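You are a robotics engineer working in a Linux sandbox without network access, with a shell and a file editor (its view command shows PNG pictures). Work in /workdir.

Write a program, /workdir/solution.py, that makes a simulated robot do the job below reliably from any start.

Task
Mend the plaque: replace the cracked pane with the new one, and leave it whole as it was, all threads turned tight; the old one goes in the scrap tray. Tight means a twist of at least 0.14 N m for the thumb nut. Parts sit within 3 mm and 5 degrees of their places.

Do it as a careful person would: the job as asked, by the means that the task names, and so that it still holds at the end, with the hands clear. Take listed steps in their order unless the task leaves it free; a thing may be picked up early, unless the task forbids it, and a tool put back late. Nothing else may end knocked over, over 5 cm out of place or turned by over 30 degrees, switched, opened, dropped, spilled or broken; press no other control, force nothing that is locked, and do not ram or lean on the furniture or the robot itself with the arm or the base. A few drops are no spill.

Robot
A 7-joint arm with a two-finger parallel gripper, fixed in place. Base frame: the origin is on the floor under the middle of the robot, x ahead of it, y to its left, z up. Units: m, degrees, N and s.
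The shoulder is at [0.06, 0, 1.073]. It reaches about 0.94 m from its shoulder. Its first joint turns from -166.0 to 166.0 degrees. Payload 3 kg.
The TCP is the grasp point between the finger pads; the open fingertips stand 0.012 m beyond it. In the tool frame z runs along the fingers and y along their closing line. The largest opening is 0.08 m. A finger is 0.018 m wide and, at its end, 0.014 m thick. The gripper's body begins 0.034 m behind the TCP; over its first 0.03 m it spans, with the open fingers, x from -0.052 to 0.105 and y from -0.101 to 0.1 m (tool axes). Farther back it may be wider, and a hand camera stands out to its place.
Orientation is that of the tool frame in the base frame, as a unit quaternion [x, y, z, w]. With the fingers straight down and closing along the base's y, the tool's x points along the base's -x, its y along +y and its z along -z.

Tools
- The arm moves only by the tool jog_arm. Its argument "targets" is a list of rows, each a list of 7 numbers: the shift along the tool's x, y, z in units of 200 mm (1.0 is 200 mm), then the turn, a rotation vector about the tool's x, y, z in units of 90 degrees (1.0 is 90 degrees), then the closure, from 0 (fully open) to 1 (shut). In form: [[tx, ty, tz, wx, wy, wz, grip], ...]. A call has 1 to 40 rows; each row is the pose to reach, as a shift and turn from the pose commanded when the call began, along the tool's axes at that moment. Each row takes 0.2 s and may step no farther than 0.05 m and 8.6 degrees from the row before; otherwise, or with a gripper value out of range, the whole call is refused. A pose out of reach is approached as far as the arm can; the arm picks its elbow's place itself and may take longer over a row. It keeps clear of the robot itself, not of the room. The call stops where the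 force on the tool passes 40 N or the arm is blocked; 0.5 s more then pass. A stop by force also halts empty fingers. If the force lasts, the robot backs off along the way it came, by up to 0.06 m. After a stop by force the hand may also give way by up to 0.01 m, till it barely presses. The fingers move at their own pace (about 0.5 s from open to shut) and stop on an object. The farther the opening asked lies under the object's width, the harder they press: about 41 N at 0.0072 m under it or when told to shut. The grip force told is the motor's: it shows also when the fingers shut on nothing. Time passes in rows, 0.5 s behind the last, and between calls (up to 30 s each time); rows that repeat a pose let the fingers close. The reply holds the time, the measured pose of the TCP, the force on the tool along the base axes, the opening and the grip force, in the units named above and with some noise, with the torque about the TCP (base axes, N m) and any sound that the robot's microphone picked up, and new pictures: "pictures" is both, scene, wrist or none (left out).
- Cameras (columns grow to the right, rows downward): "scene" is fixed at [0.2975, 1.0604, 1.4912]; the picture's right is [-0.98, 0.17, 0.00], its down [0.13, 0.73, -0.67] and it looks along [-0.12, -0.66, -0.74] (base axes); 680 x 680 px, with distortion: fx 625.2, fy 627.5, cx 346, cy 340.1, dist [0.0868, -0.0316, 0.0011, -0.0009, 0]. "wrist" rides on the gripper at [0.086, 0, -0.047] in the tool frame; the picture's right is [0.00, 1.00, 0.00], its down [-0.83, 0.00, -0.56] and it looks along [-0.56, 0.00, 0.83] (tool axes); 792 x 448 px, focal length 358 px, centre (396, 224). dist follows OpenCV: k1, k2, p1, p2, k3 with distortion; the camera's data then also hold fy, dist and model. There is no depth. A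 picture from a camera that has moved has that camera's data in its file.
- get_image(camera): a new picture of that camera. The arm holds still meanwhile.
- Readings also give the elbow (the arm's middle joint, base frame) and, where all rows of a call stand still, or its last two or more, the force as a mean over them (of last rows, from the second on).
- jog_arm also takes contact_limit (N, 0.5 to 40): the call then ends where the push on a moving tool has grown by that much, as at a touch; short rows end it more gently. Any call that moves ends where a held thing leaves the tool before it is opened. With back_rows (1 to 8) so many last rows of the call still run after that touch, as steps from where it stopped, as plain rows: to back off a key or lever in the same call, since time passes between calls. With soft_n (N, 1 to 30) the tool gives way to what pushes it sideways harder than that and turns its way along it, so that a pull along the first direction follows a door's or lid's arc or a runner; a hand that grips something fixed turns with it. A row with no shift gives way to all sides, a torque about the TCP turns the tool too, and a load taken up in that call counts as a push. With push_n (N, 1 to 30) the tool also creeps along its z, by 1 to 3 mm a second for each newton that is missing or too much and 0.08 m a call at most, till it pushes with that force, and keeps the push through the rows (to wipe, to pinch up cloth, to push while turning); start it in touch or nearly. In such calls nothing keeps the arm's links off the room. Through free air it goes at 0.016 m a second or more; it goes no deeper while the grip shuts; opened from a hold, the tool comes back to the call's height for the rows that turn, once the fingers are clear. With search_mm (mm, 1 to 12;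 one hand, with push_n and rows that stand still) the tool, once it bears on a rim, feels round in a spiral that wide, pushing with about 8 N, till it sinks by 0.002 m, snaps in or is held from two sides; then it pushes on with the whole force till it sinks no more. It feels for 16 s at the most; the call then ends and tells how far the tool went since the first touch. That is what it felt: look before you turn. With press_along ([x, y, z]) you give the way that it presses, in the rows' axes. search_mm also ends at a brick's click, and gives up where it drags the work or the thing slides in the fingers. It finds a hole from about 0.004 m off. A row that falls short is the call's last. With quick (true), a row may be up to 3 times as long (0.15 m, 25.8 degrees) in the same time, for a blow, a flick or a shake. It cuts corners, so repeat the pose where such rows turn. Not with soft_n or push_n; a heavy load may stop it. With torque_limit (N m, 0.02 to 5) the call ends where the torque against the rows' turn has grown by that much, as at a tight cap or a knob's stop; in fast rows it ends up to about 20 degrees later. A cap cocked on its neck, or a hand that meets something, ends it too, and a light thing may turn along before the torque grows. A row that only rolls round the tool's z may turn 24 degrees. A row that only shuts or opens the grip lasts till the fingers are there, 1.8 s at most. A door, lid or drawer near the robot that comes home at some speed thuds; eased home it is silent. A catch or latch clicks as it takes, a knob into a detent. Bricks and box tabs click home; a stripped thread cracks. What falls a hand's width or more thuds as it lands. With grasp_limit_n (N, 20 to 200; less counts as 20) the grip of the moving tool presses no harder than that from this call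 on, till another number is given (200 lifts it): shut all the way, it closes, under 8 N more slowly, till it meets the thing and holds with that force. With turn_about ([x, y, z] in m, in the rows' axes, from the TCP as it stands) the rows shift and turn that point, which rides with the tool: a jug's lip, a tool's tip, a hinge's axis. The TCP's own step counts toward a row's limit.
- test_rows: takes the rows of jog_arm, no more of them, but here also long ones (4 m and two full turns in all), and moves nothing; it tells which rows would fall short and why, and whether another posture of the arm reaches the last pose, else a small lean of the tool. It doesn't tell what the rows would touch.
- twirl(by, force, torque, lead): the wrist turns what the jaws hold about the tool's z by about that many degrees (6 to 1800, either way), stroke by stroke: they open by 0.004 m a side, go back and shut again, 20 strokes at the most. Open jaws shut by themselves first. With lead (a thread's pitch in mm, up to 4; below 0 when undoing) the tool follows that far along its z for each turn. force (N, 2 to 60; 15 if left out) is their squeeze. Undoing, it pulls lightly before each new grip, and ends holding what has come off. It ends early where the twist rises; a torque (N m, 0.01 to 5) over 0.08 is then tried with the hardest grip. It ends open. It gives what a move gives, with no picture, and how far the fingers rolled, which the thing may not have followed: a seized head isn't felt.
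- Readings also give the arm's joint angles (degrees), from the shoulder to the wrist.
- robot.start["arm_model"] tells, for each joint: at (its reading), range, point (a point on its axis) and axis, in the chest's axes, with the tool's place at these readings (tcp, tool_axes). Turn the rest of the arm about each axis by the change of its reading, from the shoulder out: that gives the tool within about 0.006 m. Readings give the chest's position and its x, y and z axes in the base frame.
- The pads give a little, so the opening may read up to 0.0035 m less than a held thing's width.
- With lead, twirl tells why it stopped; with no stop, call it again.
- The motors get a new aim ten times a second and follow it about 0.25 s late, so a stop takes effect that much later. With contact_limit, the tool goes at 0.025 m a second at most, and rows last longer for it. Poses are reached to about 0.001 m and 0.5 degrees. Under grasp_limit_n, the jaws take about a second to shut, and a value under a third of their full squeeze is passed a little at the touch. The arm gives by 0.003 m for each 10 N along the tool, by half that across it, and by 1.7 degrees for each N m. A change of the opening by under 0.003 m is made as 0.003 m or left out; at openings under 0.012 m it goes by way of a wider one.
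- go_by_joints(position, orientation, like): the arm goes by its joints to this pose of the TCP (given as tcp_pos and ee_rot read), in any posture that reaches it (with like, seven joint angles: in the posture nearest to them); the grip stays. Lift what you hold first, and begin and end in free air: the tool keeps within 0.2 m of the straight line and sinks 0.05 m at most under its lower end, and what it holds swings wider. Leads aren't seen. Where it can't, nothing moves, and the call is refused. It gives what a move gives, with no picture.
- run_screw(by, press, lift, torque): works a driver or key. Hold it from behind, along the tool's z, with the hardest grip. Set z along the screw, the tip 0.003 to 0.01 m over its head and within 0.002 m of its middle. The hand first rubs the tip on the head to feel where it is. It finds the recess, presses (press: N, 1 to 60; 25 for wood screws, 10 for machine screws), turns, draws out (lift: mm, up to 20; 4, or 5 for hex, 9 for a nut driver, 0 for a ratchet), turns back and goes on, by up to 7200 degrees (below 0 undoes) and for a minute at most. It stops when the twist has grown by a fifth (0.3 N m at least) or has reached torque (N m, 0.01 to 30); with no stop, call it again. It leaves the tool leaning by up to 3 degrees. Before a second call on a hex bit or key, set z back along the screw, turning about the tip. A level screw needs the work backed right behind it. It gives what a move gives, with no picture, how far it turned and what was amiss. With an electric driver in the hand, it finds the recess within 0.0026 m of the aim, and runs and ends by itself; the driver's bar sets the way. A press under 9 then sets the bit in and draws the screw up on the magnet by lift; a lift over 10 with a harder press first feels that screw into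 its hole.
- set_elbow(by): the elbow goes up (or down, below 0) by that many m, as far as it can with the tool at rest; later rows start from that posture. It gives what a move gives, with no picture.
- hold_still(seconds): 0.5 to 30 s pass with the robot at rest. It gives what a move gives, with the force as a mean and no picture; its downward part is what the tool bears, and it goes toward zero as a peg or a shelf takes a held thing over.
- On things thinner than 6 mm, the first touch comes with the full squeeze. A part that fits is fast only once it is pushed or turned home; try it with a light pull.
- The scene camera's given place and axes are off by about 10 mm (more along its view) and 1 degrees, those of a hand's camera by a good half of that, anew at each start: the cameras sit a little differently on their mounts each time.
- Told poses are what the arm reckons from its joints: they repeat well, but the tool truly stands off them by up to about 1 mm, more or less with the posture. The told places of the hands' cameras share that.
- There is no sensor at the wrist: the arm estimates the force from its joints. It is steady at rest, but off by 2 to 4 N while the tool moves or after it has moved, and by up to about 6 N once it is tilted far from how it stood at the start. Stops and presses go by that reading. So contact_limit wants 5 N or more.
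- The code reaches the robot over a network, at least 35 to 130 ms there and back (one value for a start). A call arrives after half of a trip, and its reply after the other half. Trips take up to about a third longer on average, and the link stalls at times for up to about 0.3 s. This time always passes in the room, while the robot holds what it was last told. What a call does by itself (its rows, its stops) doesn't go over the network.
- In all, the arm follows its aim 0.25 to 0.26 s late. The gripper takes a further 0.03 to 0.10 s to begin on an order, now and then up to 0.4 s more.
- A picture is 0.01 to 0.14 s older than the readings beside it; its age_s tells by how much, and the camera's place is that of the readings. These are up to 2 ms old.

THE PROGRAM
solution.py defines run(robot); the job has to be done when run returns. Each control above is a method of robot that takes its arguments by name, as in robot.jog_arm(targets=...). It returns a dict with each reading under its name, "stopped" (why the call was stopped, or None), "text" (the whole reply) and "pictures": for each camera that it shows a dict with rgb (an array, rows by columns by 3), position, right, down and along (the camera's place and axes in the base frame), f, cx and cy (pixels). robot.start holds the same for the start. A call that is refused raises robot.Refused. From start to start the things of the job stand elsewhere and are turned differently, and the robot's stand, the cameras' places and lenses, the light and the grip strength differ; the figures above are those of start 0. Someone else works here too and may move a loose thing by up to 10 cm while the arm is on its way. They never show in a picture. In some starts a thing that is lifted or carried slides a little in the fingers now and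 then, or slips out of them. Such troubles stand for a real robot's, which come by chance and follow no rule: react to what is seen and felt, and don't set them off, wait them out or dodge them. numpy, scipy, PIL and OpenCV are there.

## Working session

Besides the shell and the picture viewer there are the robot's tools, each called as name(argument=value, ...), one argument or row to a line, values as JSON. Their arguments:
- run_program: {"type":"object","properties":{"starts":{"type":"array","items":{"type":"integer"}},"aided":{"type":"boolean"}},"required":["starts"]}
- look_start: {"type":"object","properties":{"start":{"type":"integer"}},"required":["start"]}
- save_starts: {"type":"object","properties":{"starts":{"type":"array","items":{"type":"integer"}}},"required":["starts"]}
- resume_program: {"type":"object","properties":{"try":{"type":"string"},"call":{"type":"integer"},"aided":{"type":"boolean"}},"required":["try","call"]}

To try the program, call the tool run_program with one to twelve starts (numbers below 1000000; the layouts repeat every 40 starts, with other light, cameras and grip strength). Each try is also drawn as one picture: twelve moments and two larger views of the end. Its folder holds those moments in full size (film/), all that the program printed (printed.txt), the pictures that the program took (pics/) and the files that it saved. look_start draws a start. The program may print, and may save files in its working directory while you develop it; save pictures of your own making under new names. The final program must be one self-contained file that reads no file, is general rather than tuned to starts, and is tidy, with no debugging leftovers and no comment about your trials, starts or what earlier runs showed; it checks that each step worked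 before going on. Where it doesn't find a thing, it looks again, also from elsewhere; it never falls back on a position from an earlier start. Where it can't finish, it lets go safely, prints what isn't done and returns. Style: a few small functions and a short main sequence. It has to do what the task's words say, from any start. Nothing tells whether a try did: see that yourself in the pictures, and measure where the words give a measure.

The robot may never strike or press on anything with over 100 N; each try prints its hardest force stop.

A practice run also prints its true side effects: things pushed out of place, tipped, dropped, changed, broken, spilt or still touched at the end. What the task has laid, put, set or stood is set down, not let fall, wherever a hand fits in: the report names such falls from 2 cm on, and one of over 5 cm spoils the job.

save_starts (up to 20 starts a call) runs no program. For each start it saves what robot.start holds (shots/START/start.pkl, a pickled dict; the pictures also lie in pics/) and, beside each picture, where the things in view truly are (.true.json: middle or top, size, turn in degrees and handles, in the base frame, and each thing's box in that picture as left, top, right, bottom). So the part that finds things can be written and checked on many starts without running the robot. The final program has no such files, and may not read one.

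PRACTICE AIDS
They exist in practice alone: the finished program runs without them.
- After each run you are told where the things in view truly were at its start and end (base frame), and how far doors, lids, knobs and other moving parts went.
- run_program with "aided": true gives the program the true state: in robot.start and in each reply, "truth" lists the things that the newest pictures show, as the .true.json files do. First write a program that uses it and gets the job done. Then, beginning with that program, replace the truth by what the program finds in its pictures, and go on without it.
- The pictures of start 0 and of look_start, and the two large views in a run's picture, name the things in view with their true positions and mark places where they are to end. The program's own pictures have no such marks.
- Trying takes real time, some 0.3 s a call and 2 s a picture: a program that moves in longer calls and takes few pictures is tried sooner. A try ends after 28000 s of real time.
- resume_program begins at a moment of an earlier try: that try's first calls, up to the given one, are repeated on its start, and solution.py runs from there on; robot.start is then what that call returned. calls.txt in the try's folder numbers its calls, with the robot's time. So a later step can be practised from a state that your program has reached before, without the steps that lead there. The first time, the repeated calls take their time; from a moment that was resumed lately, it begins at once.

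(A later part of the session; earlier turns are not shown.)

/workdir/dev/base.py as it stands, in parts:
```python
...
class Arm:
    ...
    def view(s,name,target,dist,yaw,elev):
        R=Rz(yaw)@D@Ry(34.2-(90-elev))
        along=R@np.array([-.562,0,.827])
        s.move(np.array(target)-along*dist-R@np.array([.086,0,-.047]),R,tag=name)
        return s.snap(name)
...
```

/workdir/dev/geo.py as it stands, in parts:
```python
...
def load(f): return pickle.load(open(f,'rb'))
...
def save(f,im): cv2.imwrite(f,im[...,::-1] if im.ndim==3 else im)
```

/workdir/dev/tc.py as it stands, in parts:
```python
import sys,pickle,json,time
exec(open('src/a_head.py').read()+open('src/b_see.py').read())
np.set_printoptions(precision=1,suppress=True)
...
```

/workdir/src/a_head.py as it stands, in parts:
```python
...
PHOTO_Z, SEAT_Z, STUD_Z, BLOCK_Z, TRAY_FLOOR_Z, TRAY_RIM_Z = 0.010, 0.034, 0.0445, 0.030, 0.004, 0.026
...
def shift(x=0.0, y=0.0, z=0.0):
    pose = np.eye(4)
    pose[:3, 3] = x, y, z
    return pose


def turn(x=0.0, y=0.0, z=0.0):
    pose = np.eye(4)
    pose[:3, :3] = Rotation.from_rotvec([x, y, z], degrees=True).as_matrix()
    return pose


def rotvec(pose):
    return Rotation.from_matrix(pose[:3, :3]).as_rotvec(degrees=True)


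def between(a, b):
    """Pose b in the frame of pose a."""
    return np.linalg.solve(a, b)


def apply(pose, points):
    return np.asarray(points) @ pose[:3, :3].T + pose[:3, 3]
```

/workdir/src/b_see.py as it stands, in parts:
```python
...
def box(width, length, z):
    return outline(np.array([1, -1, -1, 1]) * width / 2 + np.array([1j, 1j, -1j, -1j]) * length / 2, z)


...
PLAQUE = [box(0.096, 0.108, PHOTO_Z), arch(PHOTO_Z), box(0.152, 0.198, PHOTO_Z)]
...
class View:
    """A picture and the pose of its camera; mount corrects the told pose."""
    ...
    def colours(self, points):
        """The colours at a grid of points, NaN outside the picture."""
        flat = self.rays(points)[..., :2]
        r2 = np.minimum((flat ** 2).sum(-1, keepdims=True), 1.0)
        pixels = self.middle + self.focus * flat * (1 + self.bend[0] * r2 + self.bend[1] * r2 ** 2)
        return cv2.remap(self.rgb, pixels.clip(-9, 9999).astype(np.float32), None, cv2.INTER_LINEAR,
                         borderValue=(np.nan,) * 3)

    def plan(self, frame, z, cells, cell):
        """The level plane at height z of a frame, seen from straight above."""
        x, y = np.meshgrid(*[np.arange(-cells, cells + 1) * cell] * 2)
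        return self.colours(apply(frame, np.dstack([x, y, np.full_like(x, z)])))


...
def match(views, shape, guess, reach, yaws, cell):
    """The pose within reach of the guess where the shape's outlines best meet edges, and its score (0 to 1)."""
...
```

run_program(
  starts=[0,4,5,7,13,14,16,19,23,27,35,38],
  aided=true,
)

```text
start 0: the program ran to its end; ended at 68 s after 50 calls; force stops 0; side effects: none; picture: runs/015_start0/film.png
truly, at the start (base frame, m): new pane middle [0.155, 0.707, 0.752], turned -45.0 degrees; thumb nut middle [0.213, 0.55, 0.765], turned -45.0 degrees; thumb nut middle [0.281, 0.482, 0.765], turned -45.0 degrees; thumb nut middle [0.346, 0.615, 0.765], turned -45.0 degrees; cracked pane middle [0.297, 0.566, 0.756], turned -45.0 degrees; scrap top [0.467, 0.396, 0.724], turned -45.0 degrees
truly, at the end (base frame, m): new pane middle [0.155, 0.707, 0.752], turned -45.0 degrees; thumb nut middle [0.213, 0.55, 0.765], turned -45.0 degrees; thumb nut middle [0.281, 0.482, 0.765], turned -45.0 degrees; thumb nut middle [0.346, 0.615, 0.765], turned -45.0 degrees; cracked pane middle [0.297, 0.566, 0.756], turned -45.0 degrees; scrap top [0.467, 0.396, 0.724], turned -45.0 degrees; arched plaque middle [0.297, 0.566, 0.742], turned -45.0 degrees; scrap tray middle [0.467, 0.396, 0.733], turned -45.0 degrees; large picture frame middle [0.604, 0.676, 0.727], turned 138.0 degrees; grey frame glass middle [0.604, 0.676, 0.727], turned 138.0 degrees; spotted backing board middle [0.604, 0.676, 0.724], turned 138.0 degrees

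start 4: the program crashed; ended at 0 s after 1 calls; force stops 0; side effects: none; picture: runs/015_start4/film.png
truly, at the start (base frame, m): new pane middle [0.12, 0.742, 0.752], turned -45.0 degrees; thumb nut middle [0.178, 0.586, 0.765], turned -45.0 degrees; thumb nut middle [0.246, 0.518, 0.765], turned -45.0 degrees; thumb nut middle [0.31, 0.65, 0.765], turned -45.0 degrees; cracked pane middle [0.261, 0.601, 0.756], turned -45.0 degrees; scrap top [0.431, 0.432, 0.724], turned -45.0 degrees
truly, at the end (base frame, m): new pane middle [0.12, 0.742, 0.752], turned -45.0 degrees; thumb nut middle [0.178, 0.586, 0.765], turned -45.0 degrees; thumb nut middle [0.246, 0.518, 0.765], turned -45.0 degrees; thumb nut middle [0.31, 0.65, 0.765], turned -45.0 degrees; cracked pane middle [0.261, 0.601, 0.756], turned -45.0 degrees; scrap top [0.431, 0.432, 0.724], turned -45.0 degrees
Traceback (most recent call last):
  File "solution.py", line 277, in run
    try: _run(SPY)
         ~~~~^^^^^
  File "solution.py", line 221, in run
    arm.look(apply(F,[0,0,.25]),[0])
    ~~~~~~~~^^^^^^^^^^^^^^^^^^^^^^^^
  File "solution.py", line 215, in look
    self.travel(*self.upright(point, roll))
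    ~~~~~~~~~~~^^^^^^^^^^^^^^^^^^^^^^^^^^^^
  File "solution.py", line 190, in travel
    self.take(self.robot.go_by_joints(position=pose[:3, 3].tolist(), like=[float(angle) for angle in like],
              ~~~~~~~~~~~~~~~~~~~~~~~^^^^^^^^^^^^^^^^^^^^^^^^^^^^^^^^^^^^^^^^^^^^^^^^^^^^^^^^^^^^^^^^^^^^^^
  File "solution.py", line 252, in call
    try: r = getattr(s.r, name)(**kw)
             ~~~~~~~~~~~~~~~~~~^^^^^^
Refused: it found no way there; nothing moved

start 5: the program ran to its end; ended at 65 s after 50 calls; force stops 0; side effects: none; picture: runs/015_start5/film.png
truly, at the start (base frame, m): new pane middle [0.66, 0.24, 0.752], turned -90.0 degrees; thumb nut middle [0.59, 0.088, 0.765], turned -90.0 degrees; thumb nut middle [0.59, -0.008, 0.765], turned -90.0 degrees; thumb nut middle [0.729, 0.04, 0.765], turned -90.0 degrees; cracked pane middle [0.66, 0.04, 0.756], turned -90.0 degrees; scrap top [0.669, -0.212, 0.724], turned -85.0 degrees; scrap tray middle [0.669, -0.212, 0.733], turned -85.0 degrees; arched plaque middle [0.66, 0.04, 0.742], turned -90.0 degrees
truly, at the end (base frame, m): new pane middle [0.66, 0.24, 0.752], turned -90.0 degrees; thumb nut middle [0.59, 0.088, 0.765], turned -90.0 degrees; thumb nut middle [0.59, -0.008, 0.765], turned -90.0 degrees; thumb nut middle [0.729, 0.04, 0.765], turned -90.0 degrees; cracked pane middle [0.66, 0.04, 0.756], turned -90.0 degrees; scrap top [0.669, -0.212, 0.724], turned -85.0 degrees; arched plaque middle [0.66, 0.04, 0.742], turned -90.0 degrees; scrap tray middle [0.669, -0.212, 0.733], turned -85.0 degrees; large picture frame middle [0.955, -0.1, 0.727], turned 93.0 degrees; grey frame glass middle [0.955, -0.1, 0.727], turned 93.0 degrees; spotted backing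 board middle [0.955, -0.1, 0.724], turned 93.0 degrees

start 7: the program ran to its end; ended at 67 s after 50 calls; force stops 0; side effects: none; picture: runs/015_start7/film.png
truly, at the start (base frame, m): new pane middle [0.367, 0.707, 0.752], turned -45.0 degrees; thumb nut middle [0.425, 0.55, 0.765], turned -45.0 degrees; thumb nut middle [0.493, 0.482, 0.765], turned -45.0 degrees; thumb nut middle [0.558, 0.615, 0.765], turned -45.0 degrees; cracked pane middle [0.509, 0.566, 0.756], turned -45.0 degrees; scrap top [0.679, 0.396, 0.724], turned -45.0 degrees; arched plaque middle [0.509, 0.566, 0.742], turned -45.0 degrees
truly, at the end (base frame, m): new pane middle [0.367, 0.707, 0.752], turned -45.0 degrees; thumb nut middle [0.425, 0.55, 0.765], turned -45.0 degrees; thumb nut middle [0.493, 0.482, 0.765], turned -45.0 degrees; thumb nut middle [0.558, 0.615, 0.765], turned -45.0 degrees; cracked pane middle [0.509, 0.566, 0.756], turned -45.0 degrees; scrap top [0.679, 0.396, 0.724], turned -45.0 degrees; arched plaque middle [0.509, 0.566, 0.742], turned -45.0 degrees; scrap tray middle [0.679, 0.396, 0.733], turned -45.0 degrees; large picture frame middle [0.816, 0.676, 0.727], turned 138.0 degrees; grey frame glass middle [0.816, 0.676, 0.727], turned 138.0 degrees; spotted backing board middle [0.816, 0.676, 0.724], turned 138.0 degrees

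start 13: the program crashed; ended at 39 s after 24 calls; force stops 0; side effects: none; picture: runs/015_start13/film.png
truly, at the start (base frame, m): new pane middle [0.262, 0.672, 0.752], turned -45.0 degrees; thumb nut middle [0.32, 0.515, 0.765], turned -45.0 degrees; thumb nut middle [0.387, 0.447, 0.765], turned -45.0 degrees; thumb nut middle [0.452, 0.579, 0.765], turned -45.0 degrees; cracked pane middle [0.403, 0.53, 0.756], turned -45.0 degrees; scrap top [0.573, 0.361, 0.724], turned -45.0 degrees; arched plaque middle [0.403, 0.53, 0.742], turned -45.0 degrees
truly, at the end (base frame, m): new pane middle [0.262, 0.672, 0.752], turned -45.0 degrees; thumb nut middle [0.32, 0.515, 0.765], turned -45.0 degrees; thumb nut middle [0.387, 0.447, 0.765], turned -45.0 degrees; thumb nut middle [0.452, 0.579, 0.765], turned -45.0 degrees; cracked pane middle [0.403, 0.53, 0.756], turned -45.0 degrees; scrap top [0.573, 0.361, 0.724], turned -45.0 degrees; arched plaque middle [0.403, 0.53, 0.742], turned -45.0 degrees; silver pickup picture middle [0.489, 0.876, 0.72], its own corners [[0.328, 0.869, 0.72], [0.454, 0.719, 0.72], [0.649, 0.883, 0.72], [0.524, 1.033, 0.72]], 100% lying open; scrap tray middle [0.573, 0.361, 0.733], turned -45.0 degrees; purple brochure page middle [0.511, 0.882, 0.72], its own corners [[0.472, 0.71, 0.72], [0.686, 0.906, 0.72], [0.551, 1.053, 0.72], [0.337, 0.858, 0.721]], 100% lying open; black pickup picture middle [0.523, 0.886, 0.721], its own corners [[0.492, 0.707, 0.72], [0.702, 0.917, 0.72], [0.553, 1.065, 0.72], [0.343, 0.855, 0.721]], 100% lying open; large picture frame middle [0.711, 0.64, 0.727], turned 138.0 degrees; grey frame glass middle [0.711, 0.64, 0.727], turned 138.0 degrees; spotted backing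 board middle [0.711, 0.64, 0.724], turned 138.0 degrees
Traceback (most recent call last):
  File "solution.py", line 277, in run
    try: _run(SPY)
         ~~~~^^^^^
  File "solution.py", line 229, in run
    arm.move(shift(*d)@P,P); es.append(arm.pose[:3,3]-P[:3,3])
    ~~~~~~~~^^^^^^^^^^^^^^^
  File "solution.py", line 183, in move
    return self.follow([(pose, self.gap) for pose in poses], **options)
           ~~~~~~~~~~~^^^^^^^^^^^^^^^^^^^^^^^^^^^^^^^^^^^^^^^^^^^^^^^^^
  File "solution.py", line 173, in follow
    stop = self.take(self.robot.jog_arm(targets=targets, **options))
                     ~~~~~~~~~~~~~~~~~~^^^^^^^^^^^^^^^^^^^^^^^^^^^^
  File "solution.py", line 252, in call
    try: r = getattr(s.r, name)(**kw)
             ~~~~~~~~~~~~~~~~~~^^^^^^
Refused: -0.00125 is not a number from 0 to 1

start 14: the program crashed; ended at 40 s after 24 calls; force stops 0; side effects: none; picture: runs/015_start14/film.png
truly, at the start (base frame, m): new pane middle [0.297, 0.778, 0.752], turned -45.0 degrees; thumb nut middle [0.355, 0.621, 0.765], turned -45.0 degrees; thumb nut middle [0.423, 0.553, 0.765], turned -45.0 degrees; thumb nut middle [0.487, 0.685, 0.765], turned -45.0 degrees; cracked pane middle [0.438, 0.636, 0.756], turned -45.0 degrees; scrap top [0.608, 0.467, 0.724], turned -45.0 degrees; arched plaque middle [0.438, 0.636, 0.742], turned -45.0 degrees
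truly, at the end (base frame, m): new pane middle [0.297, 0.778, 0.752], turned -45.0 degrees; thumb nut middle [0.355, 0.621, 0.765], turned -45.0 degrees; thumb nut middle [0.423, 0.553, 0.765], turned -45.0 degrees; thumb nut middle [0.487, 0.685, 0.765], turned -45.0 degrees; cracked pane middle [0.438, 0.636, 0.756], turned -45.0 degrees; scrap top [0.608, 0.467, 0.724], turned -45.0 degrees; arched plaque middle [0.438, 0.636, 0.742], turned -45.0 degrees; silver pickup picture middle [0.524, 0.982, 0.72], its own corners [[0.364, 0.975, 0.72], [0.489, 0.826, 0.72], [0.684, 0.989, 0.72], [0.559, 1.139, 0.72]], 100% lying open; scrap tray middle [0.608, 0.467, 0.733], turned -45.0 degrees; purple brochure page middle [0.547, 0.988, 0.72], its own corners [[0.507, 0.816, 0.72], [0.721, 1.012, 0.72], [0.586, 1.16, 0.72], [0.372, 0.964, 0.721]], 100% lying open; black pickup picture middle [0.558, 0.992, 0.721], its own corners [[0.527, 0.813, 0.72], [0.737, 1.023, 0.72], [0.589, 1.171, 0.72], [0.379, 0.961, 0.721]], 100% lying open; large picture frame middle [0.746, 0.746, 0.727], turned 138.0 degrees; grey frame glass middle [0.746, 0.746, 0.727], turned 138.0 degrees; spotted backing board middle [0.746, 0.746, 0.724], turned 138.0 degrees
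Traceback (most recent call last):
  File "solution.py", line 277, in run
    try: _run(SPY)
         ~~~~^^^^^
  File "solution.py", line 229, in run
    arm.move(shift(*d)@P,P); es.append(arm.pose[:3,3]-P[:3,3])
    ~~~~~~~~^^^^^^^^^^^^^^^
  File "solution.py", line 183, in move
    return self.follow([(pose, self.gap) for pose in poses], **options)
           ~~~~~~~~~~~^^^^^^^^^^^^^^^^^^^^^^^^^^^^^^^^^^^^^^^^^^^^^^^^^
  File "solution.py", line 173, in follow
    stop = self.take(self.robot.jog_arm(targets=targets, **options))
                     ~~~~~~~~~~~~~~~~~~^^^^^^^^^^^^^^^^^^^^^^^^^^^^
  File "solution.py", line 252, in call
    try: r = getattr(s.r, name)(**kw)
             ~~~~~~~~~~~~~~~~~~^^^^^^
Refused: -0.00125 is not a number from 0 to 1

start 16: the program crashed; ended at 40 s after 24 calls; force stops 0; side effects: none; picture: runs/015_start16/film.png
truly, at the start (base frame, m): new pane middle [0.332, 0.742, 0.752], turned -45.0 degrees; thumb nut middle [0.39, 0.585, 0.765], turned -45.0 degrees; thumb nut middle [0.458, 0.518, 0.765], turned -45.0 degrees; thumb nut middle [0.523, 0.65, 0.765], turned -45.0 degrees; cracked pane middle [0.474, 0.601, 0.756], turned -45.0 degrees; scrap top [0.643, 0.431, 0.724], turned -45.0 degrees; scrap tray middle [0.643, 0.431, 0.733], turned -45.0 degrees; arched plaque middle [0.474, 0.601, 0.742], turned -45.0 degrees
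truly, at the end (base frame, m): new pane middle [0.332, 0.742, 0.752], turned -45.0 degrees; thumb nut middle [0.39, 0.585, 0.765], turned -45.0 degrees; thumb nut middle [0.523, 0.65, 0.765], turned -45.0 degrees; cracked pane middle [0.474, 0.601, 0.756], turned -45.0 degrees; arched plaque middle [0.474, 0.601, 0.742], turned -45.0 degrees; silver pickup picture middle [0.559, 0.947, 0.72], its own corners [[0.399, 0.94, 0.72], [0.524, 0.79, 0.72], [0.72, 0.954, 0.72], [0.594, 1.103, 0.72]], 100% lying open; scrap tray middle [0.643, 0.431, 0.733], turned -45.0 degrees; purple brochure page middle [0.582, 0.952, 0.72], its own corners [[0.543, 0.781, 0.72], [0.756, 0.977, 0.72], [0.621, 1.124, 0.72], [0.407, 0.928, 0.721]], 100% lying open; black pickup picture middle [0.593, 0.957, 0.721], its own corners [[0.562, 0.777, 0.72], [0.773, 0.987, 0.72], [0.624, 1.136, 0.72], [0.414, 0.926, 0.721]], 100% lying open; large picture frame middle [0.781, 0.711, 0.727], turned 138.0 degrees; grey frame glass middle [0.781, 0.711, 0.727], turned 138.0 degrees; spotted backing board middle [0.781, 0.711, 0.724], turned 138.0 degrees
Traceback (most recent call last):
  File "solution.py", line 277, in run
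    try: _run(SPY)
         ~~~~^^^^^
  File "solution.py", line 229, in run
    arm.move(shift(*d)@P,P); es.append(arm.pose[:3,3]-P[:3,3])
    ~~~~~~~~^^^^^^^^^^^^^^^
  File "solution.py", line 183, in move
    return self.follow([(pose, self.gap) for pose in poses], **options)
           ~~~~~~~~~~~^^^^^^^^^^^^^^^^^^^^^^^^^^^^^^^^^^^^^^^^^^^^^^^^^
  File "solution.py", line 173, in follow
    stop = self.take(self.robot.jog_arm(targets=targets, **options))
                     ~~~~~~~~~~~~~~~~~~^^^^^^^^^^^^^^^^^^^^^^^^^^^^
  File "solution.py", line 252, in call
    try: r = getattr(s.r, name)(**kw)
             ~~~~~~~~~~~~~~~~~~^^^^^^
Refused: -0.00125 is not a number from 0 to 1

start 19: the program ran to its end; ended at 67 s after 50 calls; force stops 0; side effects: none; picture: runs/015_start19/film.png
truly, at the start (base frame, m): new pane middle [0.261, 0.742, 0.752], turned -45.0 degrees; thumb nut middle [0.319, 0.586, 0.765], turned -45.0 degrees; thumb nut middle [0.387, 0.518, 0.765], turned -45.0 degrees; thumb nut middle [0.452, 0.65, 0.765], turned -45.0 degrees; cracked pane middle [0.403, 0.601, 0.756], turned -45.0 degrees; scrap top [0.573, 0.432, 0.724], turned -45.0 degrees; scrap tray middle [0.573, 0.432, 0.733], turned -45.0 degrees; arched plaque middle [0.403, 0.601, 0.742], turned -45.0 degrees; wall bumper middle [0.757, 0.247, 0.735], turned -45.0 degrees; brass hanger middle [0.74, 0.196, 0.735], turned -45.0 degrees
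truly, at the end (base frame, m): new pane middle [0.261, 0.742, 0.752], turned -45.0 degrees; thumb nut middle [0.319, 0.586, 0.765], turned -45.0 degrees; thumb nut middle [0.387, 0.518, 0.765], turned -45.0 degrees; thumb nut middle [0.452, 0.65, 0.765], turned -45.0 degrees; cracked pane middle [0.403, 0.601, 0.756], turned -45.0 degrees; scrap top [0.573, 0.432, 0.724], turned -45.0 degrees; arched plaque middle [0.403, 0.601, 0.742], turned -45.0 degrees; scrap tray middle [0.573, 0.432, 0.733], turned -45.0 degrees; large picture frame middle [0.71, 0.711, 0.727], turned 138.0 degrees; grey frame glass middle [0.71, 0.711, 0.727], turned 138.0 degrees; spotted backing board middle [0.71, 0.711, 0.724], turned 138.0 degrees

start 23: the program ran to its end; ended at 67 s after 50 calls; force stops 0; side effects: none; picture: runs/015_start23/film.png
truly, at the start (base frame, m): new pane middle [0.262, 0.672, 0.752], turned -45.0 degrees; thumb nut middle [0.32, 0.515, 0.765], turned -45.0 degrees; thumb nut middle [0.387, 0.447, 0.765], turned -45.0 degrees; thumb nut middle [0.452, 0.579, 0.765], turned -45.0 degrees; cracked pane middle [0.403, 0.53, 0.756], turned -45.0 degrees; scrap top [0.573, 0.361, 0.724], turned -45.0 degrees; arched plaque middle [0.403, 0.53, 0.742], turned -45.0 degrees; scrap tray middle [0.573, 0.361, 0.733], turned -45.0 degrees
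truly, at the end (base frame, m): new pane middle [0.262, 0.672, 0.752], turned -45.0 degrees; thumb nut middle [0.32, 0.515, 0.765], turned -45.0 degrees; thumb nut middle [0.387, 0.447, 0.765], turned -45.0 degrees; thumb nut middle [0.452, 0.579, 0.765], turned -45.0 degrees; cracked pane middle [0.403, 0.53, 0.756], turned -45.0 degrees; scrap top [0.573, 0.361, 0.724], turned -45.0 degrees; arched plaque middle [0.403, 0.53, 0.742], turned -45.0 degrees; scrap tray middle [0.573, 0.361, 0.733], turned -45.0 degrees; large picture frame middle [0.711, 0.64, 0.727], turned 138.0 degrees; grey frame glass middle [0.711, 0.64, 0.727], turned 138.0 degrees; spotted backing board middle [0.711, 0.64, 0.724], turned 138.0 degrees

start 27: the program ran to its end; ended at 67 s after 50 calls; force stops 0; side effects: none; picture: runs/015_start27/film.png
truly, at the start (base frame, m): new pane middle [0.191, 0.742, 0.752], turned -45.0 degrees; thumb nut middle [0.249, 0.586, 0.765], turned -45.0 degrees; thumb nut middle [0.317, 0.518, 0.765], turned -45.0 degrees; thumb nut middle [0.381, 0.65, 0.765], turned -45.0 degrees; cracked pane middle [0.332, 0.601, 0.756], turned -45.0 degrees; scrap top [0.502, 0.432, 0.724], turned -45.0 degrees; scrap tray middle [0.502, 0.432, 0.733], turned -45.0 degrees; arched plaque middle [0.332, 0.601, 0.742], turned -45.0 degrees; wall bumper middle [0.687, 0.247, 0.735], turned -45.0 degrees; brass hanger middle [0.67, 0.196, 0.735], turned -45.0 degrees
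truly, at the end (base frame, m): new pane middle [0.191, 0.742, 0.752], turned -45.0 degrees; thumb nut middle [0.249, 0.586, 0.765], turned -45.0 degrees; thumb nut middle [0.317, 0.518, 0.765], turned -45.0 degrees; thumb nut middle [0.381, 0.65, 0.765], turned -45.0 degrees; cracked pane middle [0.332, 0.601, 0.756], turned -45.0 degrees; scrap top [0.502, 0.432, 0.724], turned -45.0 degrees; arched plaque middle [0.332, 0.601, 0.742], turned -45.0 degrees; scrap tray middle [0.502, 0.432, 0.733], turned -45.0 degrees; large picture frame middle [0.64, 0.711, 0.727], turned 138.0 degrees; grey frame glass middle [0.64, 0.711, 0.727], turned 138.0 degrees; spotted backing board middle [0.64, 0.711, 0.724], turned 138.0 degrees

start 35: the program ran to its end; ended at 67 s after 50 calls; force stops 0; side effects: none; picture: runs/015_start35/film.png
truly, at the start (base frame, m): new pane middle [0.332, 0.742, 0.752], turned -45.0 degrees; thumb nut middle [0.39, 0.586, 0.765], turned -45.0 degrees; thumb nut middle [0.458, 0.518, 0.765], turned -45.0 degrees; thumb nut middle [0.522, 0.65, 0.765], turned -45.0 degrees; cracked pane middle [0.473, 0.601, 0.756], turned -45.0 degrees; scrap top [0.643, 0.432, 0.724], turned -45.0 degrees; arched plaque middle [0.474, 0.601, 0.742], turned -45.0 degrees
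truly, at the end (base frame, m): new pane middle [0.332, 0.742, 0.752], turned -45.0 degrees; thumb nut middle [0.39, 0.586, 0.765], turned -45.0 degrees; thumb nut middle [0.458, 0.518, 0.765], turned -45.0 degrees; thumb nut middle [0.522, 0.65, 0.765], turned -45.0 degrees; cracked pane middle [0.473, 0.601, 0.756], turned -45.0 degrees; scrap top [0.643, 0.432, 0.724], turned -45.0 degrees; arched plaque middle [0.474, 0.601, 0.742], turned -45.0 degrees; scrap tray middle [0.643, 0.432, 0.733], turned -45.0 degrees; large picture frame middle [0.781, 0.711, 0.727], turned 138.0 degrees; grey frame glass middle [0.781, 0.711, 0.727], turned 138.0 degrees; spotted backing board middle [0.781, 0.711, 0.724], turned 138.0 degrees

start 38: the program ran to its end; ended at 67 s after 50 calls; force stops 0; side effects: none; picture: runs/015_start38/film.png
truly, at the start (base frame, m): new pane middle [0.332, 0.742, 0.752], turned -45.0 degrees; thumb nut middle [0.39, 0.586, 0.765], turned -45.0 degrees; thumb nut middle [0.458, 0.518, 0.765], turned -45.0 degrees; thumb nut middle [0.522, 0.65, 0.765], turned -45.0 degrees; cracked pane middle [0.473, 0.601, 0.756], turned -45.0 degrees; scrap top [0.643, 0.432, 0.724], turned -45.0 degrees
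truly, at the end (base frame, m): new pane middle [0.332, 0.742, 0.752], turned -45.0 degrees; thumb nut middle [0.39, 0.586, 0.765], turned -45.0 degrees; thumb nut middle [0.458, 0.518, 0.765], turned -45.0 degrees; thumb nut middle [0.522, 0.65, 0.765], turned -45.0 degrees; cracked pane middle [0.473, 0.601, 0.756], turned -45.0 degrees; scrap top [0.643, 0.432, 0.724], turned -45.0 degrees; arched plaque middle [0.474, 0.601, 0.742], turned -45.0 degrees; scrap tray middle [0.643, 0.432, 0.733], turned -45.0 degrees; large picture frame middle [0.781, 0.711, 0.727], turned 138.0 degrees; grey frame glass middle [0.781, 0.711, 0.727], turned 138.0 degrees; spotted backing board middle [0.781, 0.711, 0.724], turned 138.0 degrees
```

```bash
cd /workdir && grep -h '##' runs/015_start*/log.txt | head -24; head -30 runs/015_start0/log.txt | cut -c1-170; python3 - <<'E'
import pickle,glob
from PIL import Image
fs=sorted(glob.glob('runs/015_start27/*.pkl'))
M=Image.new('RGB',(3*660,4*373))
for k,f in enumerate(fs): M.paste(Image.fromarray(pickle.load(open(f,'rb'))['rgb']).resize((660,373)),((k%3)*660,(k//3)*373))
M.paste(Image.open('shots/4/pics/000_scene.png').resize((373,373)),(1320,1119))
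M.save('pics/m.jpg',quality=90)
E
```

```text
## [ 0.2187  0.2394 -0.2   ] [-0.1146 -0.1439  0.15  ] [0.4714 0.3933 0.4311]
## [ 0.4055 -0.2631  0.    ] [0.0389 0.3036 0.1   ] [0.1795 0.1972 0.3651]
## [0.0923 0.2344 0.1   ] [-0.091  -0.0823  0.1   ] [0.2409 0.2115 0.6218]
## [ 0.0791 -0.3681  0.3   ] [ 0.2458 -0.0681  0.2667] [0.2809 0.238  0.3091]
## [-0.1473 -0.2159  0.    ] [ 0.136  -0.3492 -0.0667] [0.414  0.3771 0.3448]
## [0.2395 0.1816 0.6   ] [-0.3272 -0.1851  0.    ] [0.5528 0.4749 0.4   ]
## [-0.3737  0.379   0.5   ] [ 0.1263  0.1457 -0.0833] [0.2582 0.2285 0.2115]
## [ 0.3131 -0.8235  0.5   ] [ 0.1298 -0.1902  0.3667] [0.3387 0.2055 0.3448]
## [-0.1473  0.1948  0.    ] [-0.4473 -0.0719  0.0667] [0.383  0.3197 0.4784]
## [-0.1605  0.2922  0.4   ] [-0.3105 -0.1578  0.05  ] [0.2062 0.293  0.4072]
## [ 0.2263 -0.0103 -0.2   ] [-0.1237  0.0897  0.1333] [0.2432 0.3512 0.3037]
## [ 0.0131 -0.6128 -0.1   ] [-0.2536 -0.1295  0.2   ] [0.3496 0.2967 0.4796]
## [-0.0366 -0.3159 -0.5   ] [-0.2533 -0.0992 -0.15  ] [0.4845 0.2609 0.2872]
## [0.4502 0.3816 0.    ] [-0.1165 -0.2684  0.4   ] [0.5617 0.2986 0.469 ]
## [ 0.037 -0.221  0.2  ] [ 0.0703 -0.0876  0.0333] [0.335  0.2211 0.4714]
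## [-0.0762 -0.6235  0.1   ] [-0.1262 -0.1568 -0.05  ] [0.3304 0.2427 0.2217]
## [-0.558  -0.2159  0.2   ] [-0.008  -0.3159  0.    ] [0.2754 0.3464 0.5132]
## [ 0.2288  0.2816 -0.2   ] [-0.0878 -0.1184  0.0667] [0.3023 0.2944 0.415 ]
## [-0.0844 -0.121   0.1   ] [-0.2677 -0.0376 -0.3167] [0.3716 0.2672 0.2478]
## [-0.1976 -0.1235  0.6   ] [-0.0809 -0.2568 -0.1   ] [0.2115 0.1972 0.4   ]
## [-0.258  -0.0159 -0.1   ] [-0.008  -0.2492  0.0667] [0.5188 0.2494 0.5676]
## [-0.5712 -0.4184 -0.1   ] [-0.2878  0.0149 -0.35  ] [0.2192 0.2134 0.4573]
## [0.1156 0.479  0.2   ] [-0.0344  0.029  -0.0333] [0.25   0.2363 0.5735]
## [-0.1976  0.3765  0.6   ] [-0.2142  0.0432  0.1   ] [0.422  0.3249 0.5164]
1 travel<look go_b t3 [  3.   -1.7 249.9] F [0. 1. 0.] Tz 0.05 g 80.0 0 q 67 17 0 112 0 51 0 
      >> NEW(-200.3,-0.5,32 y0 t0 h4) N(-48.3,-70.5,45 y0 t0 h15) N(47.9,-70.5,45 y0 t0 h15) N(-0.2,69.5,45 y0 t0 h15) OLD(-0.2,0.2,36 y0 t0 h4) PL(-0.2,0.2,22 y0 t0 h44)
2 look PIC
3 travel<look go_b t5 [  3.1  -1.5 100.3] F [2. 1. 2.] Tz 0.08 g 80.0 0 q 66 32 1 114 -1 34 1 
4 look PIC
5 travel<look go_b t8 [  2.7  -2.1 100.2] F [-0.  1. -0.] Tz -0.08 g 80.0 0 q 68 32 0 114 1 34 89 
6 look PIC
7 travel<look go_b t13 [ 2.6 -1.9 99.9] F [2. 4. 0.] Tz -0.01 g 80.0 0 q 64 32 3 113 -3 35 -88 
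8 look PIC
9 travel<look go_b t16 [ 2.6 -2.3 99.8] F [-0.  3.  1.] Tz -0.04 g 80.0 0 q 63 32 4 114 -4 34 -177 
10 look PIC
11 travel<look go_b t17 [243.5  -2.1 220.1] F [ 0.  2. -0.] Tz -0.02 g 80.0 0 q 43 13 1 123 0 45 -135 
12 look PIC
13 travel<look go_b t22 [243.2  -2.  220. ] F [-1.  1. -1.] Tz 0.01 g 80.0 0 q 45 13 -1 123 0 44 45 
14 look PIC
15 travel<look go_b t25 [-196.4   -2.1  171. ] F [1. 0. 0.] Tz -0.08 g 80.0 0 q 81 40 2 87 -1 53 1 
16 look PIC
17 travel<look go_b t29 [-196.9   -2.2  169.6] F [2. 2. 1.] Tz 0.01 g 80.0 0 q 82 40 0 87 0 53 90 
18 look PIC
19 travel<look go_b t34 [-197.4   -2.5  170.4] F [2. 1. 2.] Tz -0.15 g 80.0 0 q 80 40 3 87 -3 53 -88 
20 look PIC
21 travel<look go_b t37 [-196.6   -2.2  169.9] F [1. 2. 2.] Tz -0.07 g 80.0 0 q 78 40 5 87 -4 53 -178 
22 look PIC
23 travel go_b t41 [-97.   -1.7 129.8] F [-0.  3.  1.] Tz 0.02 g 80.0 0 q 76 35 -1 103 1 42 -46 
24  jog_ t42 [-96.5  -1.7 129.5] F [ 1.  1. -1.] Tz 0.09 g 80.0 0 q 76 35 0 103 0 42 -45 
25  jog_ t43 [-97.8  -2.5 129.9] F [1. 3. 2.] Tz 0.02 g 80.0 0 q 75 35 0 103 0 42 -45 
26  jog_ t44 [-97.2  -2.5 130.1] F [1. 2. 0.] Tz -0.04 g 80.0 0 q 75 35 0 103 0 42 -45 
27  jog_ t45 [-96.7  -2.2 130.7] F [ 1. -0.  0.] Tz -0.05 g 80.0 0 q 75 35 0 103 0 42 -45 
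28  jog_ t46 [-97.1  -1.5 130.7] F [0. 1. 1.] Tz -0.01 g 80.0 0 q 76 35 -1 103 1 42 -46 
29  jog_ t47 [-96.6  -2.7 130. ] F [ 0.  2. -2.] Tz -0.03 g 80.0 0 q 76 35 0 103 0 42 -45 
```

View /workdir/pics/m.jpg

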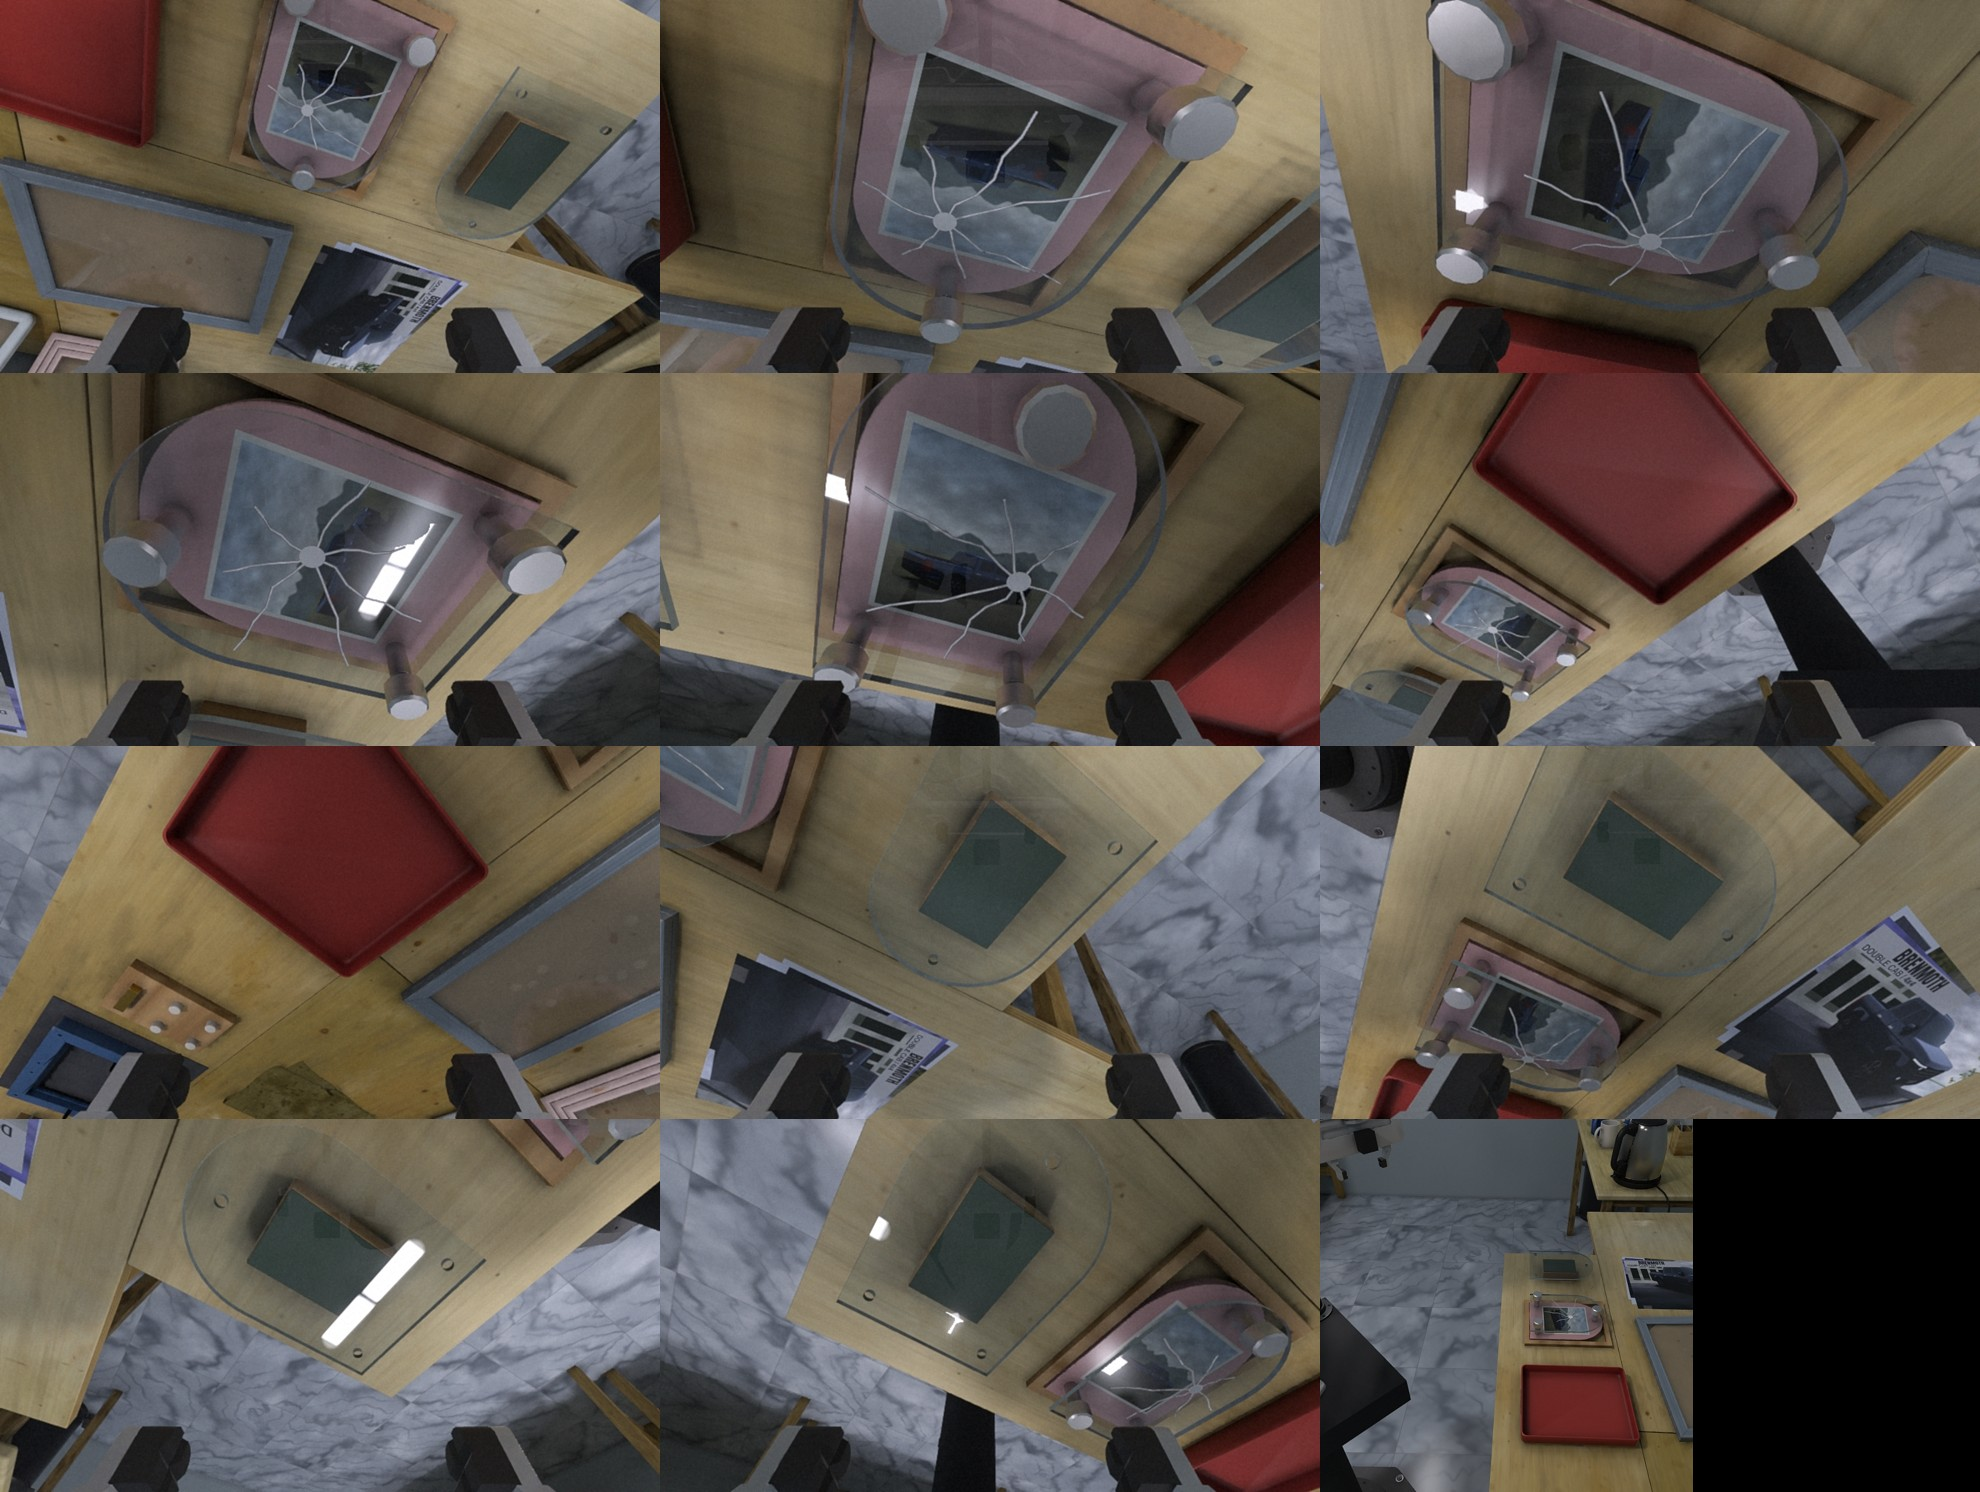

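```bash
cd /workdir && cat > dev/tcal.py <<'E'
import sys,pickle,json,time,glob
exec(open('src/a_head.py').read()+open('src/b_see.py').read())
np.set_printoptions(precision=2,suppress=True,linewidth=170)
def edge_rays(view,frame,line,span):
    points,normals,z=line
    s=np.arange(-span,span,.0002)
    def at(p): return apply(frame,np.stack([p.real,p.imag,np.full(p.shape,z)],-1))
    prof=view.colours(at(points[:,None]+normals[:,None]*s))[...,1]
    fall=-gaussian_filter1d(gaussian_filter1d(prof,2,axis=1,order=1),1.5,axis=0,mode='wrap')
    ok=np.isfinite(fall).all(1)
    return view.rays(at(points+normals*s[fall.argmax(1)]))[ok],points[ok],normals[ok]
for d in sorted(glob.glob('runs/015*')):
    fs=sorted(glob.glob(d+'/*.pkl'))
    if not fs: continue
    pics=[pickle.load(open(f,'rb')) for f in fs[:5]]; F=pics[0]['F']
    vs=[View(p,rows=345) for p in pics]
    G,s0=match(vs[:1],PLAQUE,F@shift(.02,.01),.05,range(-6,7,2),.002)
    ms=[match([v],PLAQUE,G,.025,range(-3,4),.001) for v in vs]
    fr=[m[0] for m in ms]; x=np.zeros(11)
    for span in (.004,.002,.0015):
        line=box(.096+2*x[9],.108+2*x[10],PHOTO_Z); x0=x.copy()
        obs=[edge_rays(v,f,line,span) for v,f in zip(vs,fr)]
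        def un(x): return shift(*x[:3])@turn(*x[3:6]),G@shift(*x[6:8])@turn(z=x[8])
        def res(x):
            M,P=un(x); out=[]
            for v,(rays,pts,nr) in zip(vs,obs):
                C=between(P,v.told@M); w=rays@C[:3,:3].T; h=C[:3,3]+w*(PHOTO_Z-C[2,3])/w[:,2:]
                out.append(((h[:,0]+1j*h[:,1]-pts)/nr).real-abs(nr.real)*(x[9]-x0[9])-abs(nr.imag)*(x[10]-x0[10]))
            return np.concatenate(out)*1e3
        r=least_squares(res,x,loss='cauchy',f_scale=span*150,x_scale='jac'); x=r.x
        M,P=un(x); fr=[P]*5
        for v in vs: v.pose=v.told@M
    e=between(F,P)
    print(d[-7:],round(s0,2),np.array([m[1] for m in ms]),x[:3]*1e3,x[3:6],'pl',e[:2,3]*1e3,rotvec(e)[2].round(2),np.array([96,108])+2e3*x[9:],np.median(abs(r.fun)).round(2))
    if d.endswith('t0'):
        ims=[np.nan_to_num(v.plan(F,z,420,.00025))[::-1] for v,z in ((vs[1],.01),(vs[4],.01))]
        cv2.imwrite('pics/o.png',np.hstack(ims)[...,::-1]*1.3)
E
python3 dev/tcal.py
```

```text
_start0 0.57 [0.58 0.43 0.43 0.48 0.44] [-23.79  -1.62   5.66] [ -0.01   8.7  -12.67] pl [ 0.36 -3.99] 15.48 [ 95.66 107.54] 0.09
start13 0.53 [0.57 0.54 0.54 0.57 0.51] [13.75  1.66  4.51] [-0.01 -4.24  6.01] pl [-1.24 -1.87] -7.82 [ 95.68 107.59] 0.08
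start14 0.54 [0.58 0.54 0.52 0.58 0.51] [16.14 -4.73 -0.16] [ 0.01 -5.34  7.21] pl [-0.55 -2.68] -8.77 [ 95.97 107.85] 0.09
start16 0.52 [0.56 0.41 0.43 0.44 0.37] [12.49  1.3   5.65] [ 0.52 -4.89  6.99] pl [ 0.2  -1.64] -8.87 [ 96.04 107.87] 0.1
start19 0.52 [0.59 0.53 0.51 0.54 0.5 ] [-38.     6.72   8.38] [ -0.29  16.57 -24.64] pl [ 0.6  -4.29] 29.57 [ 95.99 108.03] 0.09
start23 0.5 [0.48 0.34 0.45 0.45 0.37] [103.47  98.43  70.94] [ -1.68 -62.9   85.21] pl [4.06 1.21] -105.71 [100.38 114.59] 0.34
start27 0.5 [0.44 0.37 0.35 0.41 0.33] [22.69 -2.18  8.02] [ 0.31 -7.16 10.12] pl [5.47 1.84] -12.43 [88.59 99.77] 0.19
start35 0.53 [0.52 0.34 0.39 0.43 0.39] [ 7.35  5.11 11.86] [-0.15 -0.28  1.28] pl [-0.16 -2.56] -0.97 [ 95.98 107.93] 0.09
start38 0.54 [0.58 0.54 0.61 0.59 0.53] [-27.55  -0.72   0.39] [  0.1    9.17 -12.67] pl [ 1.05 -3.29] 15.27 [ 96.14 108.01] 0.09
_start5 0.53 [0.56 0.5  0.57 0.56 0.48] [ 7.1  -1.96  1.5 ] [ 0.2  -3.87  5.57] pl [-1.84 -2.08] -6.25 [ 96.15 108.01] 0.08
_start7 0.52 [0.57 0.51 0.56 0.52 0.47] [-32.82  -1.43   3.08] [  0.16  11.05 -15.45] pl [-0.13 -4.59] 19.17 [ 95.74 107.63] 0.09[ WARN:0@0.746] global loadsave.cpp:1063 imwrite_ Unsupported depth image for selected encoder is fallbacked to CV_8U.
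```

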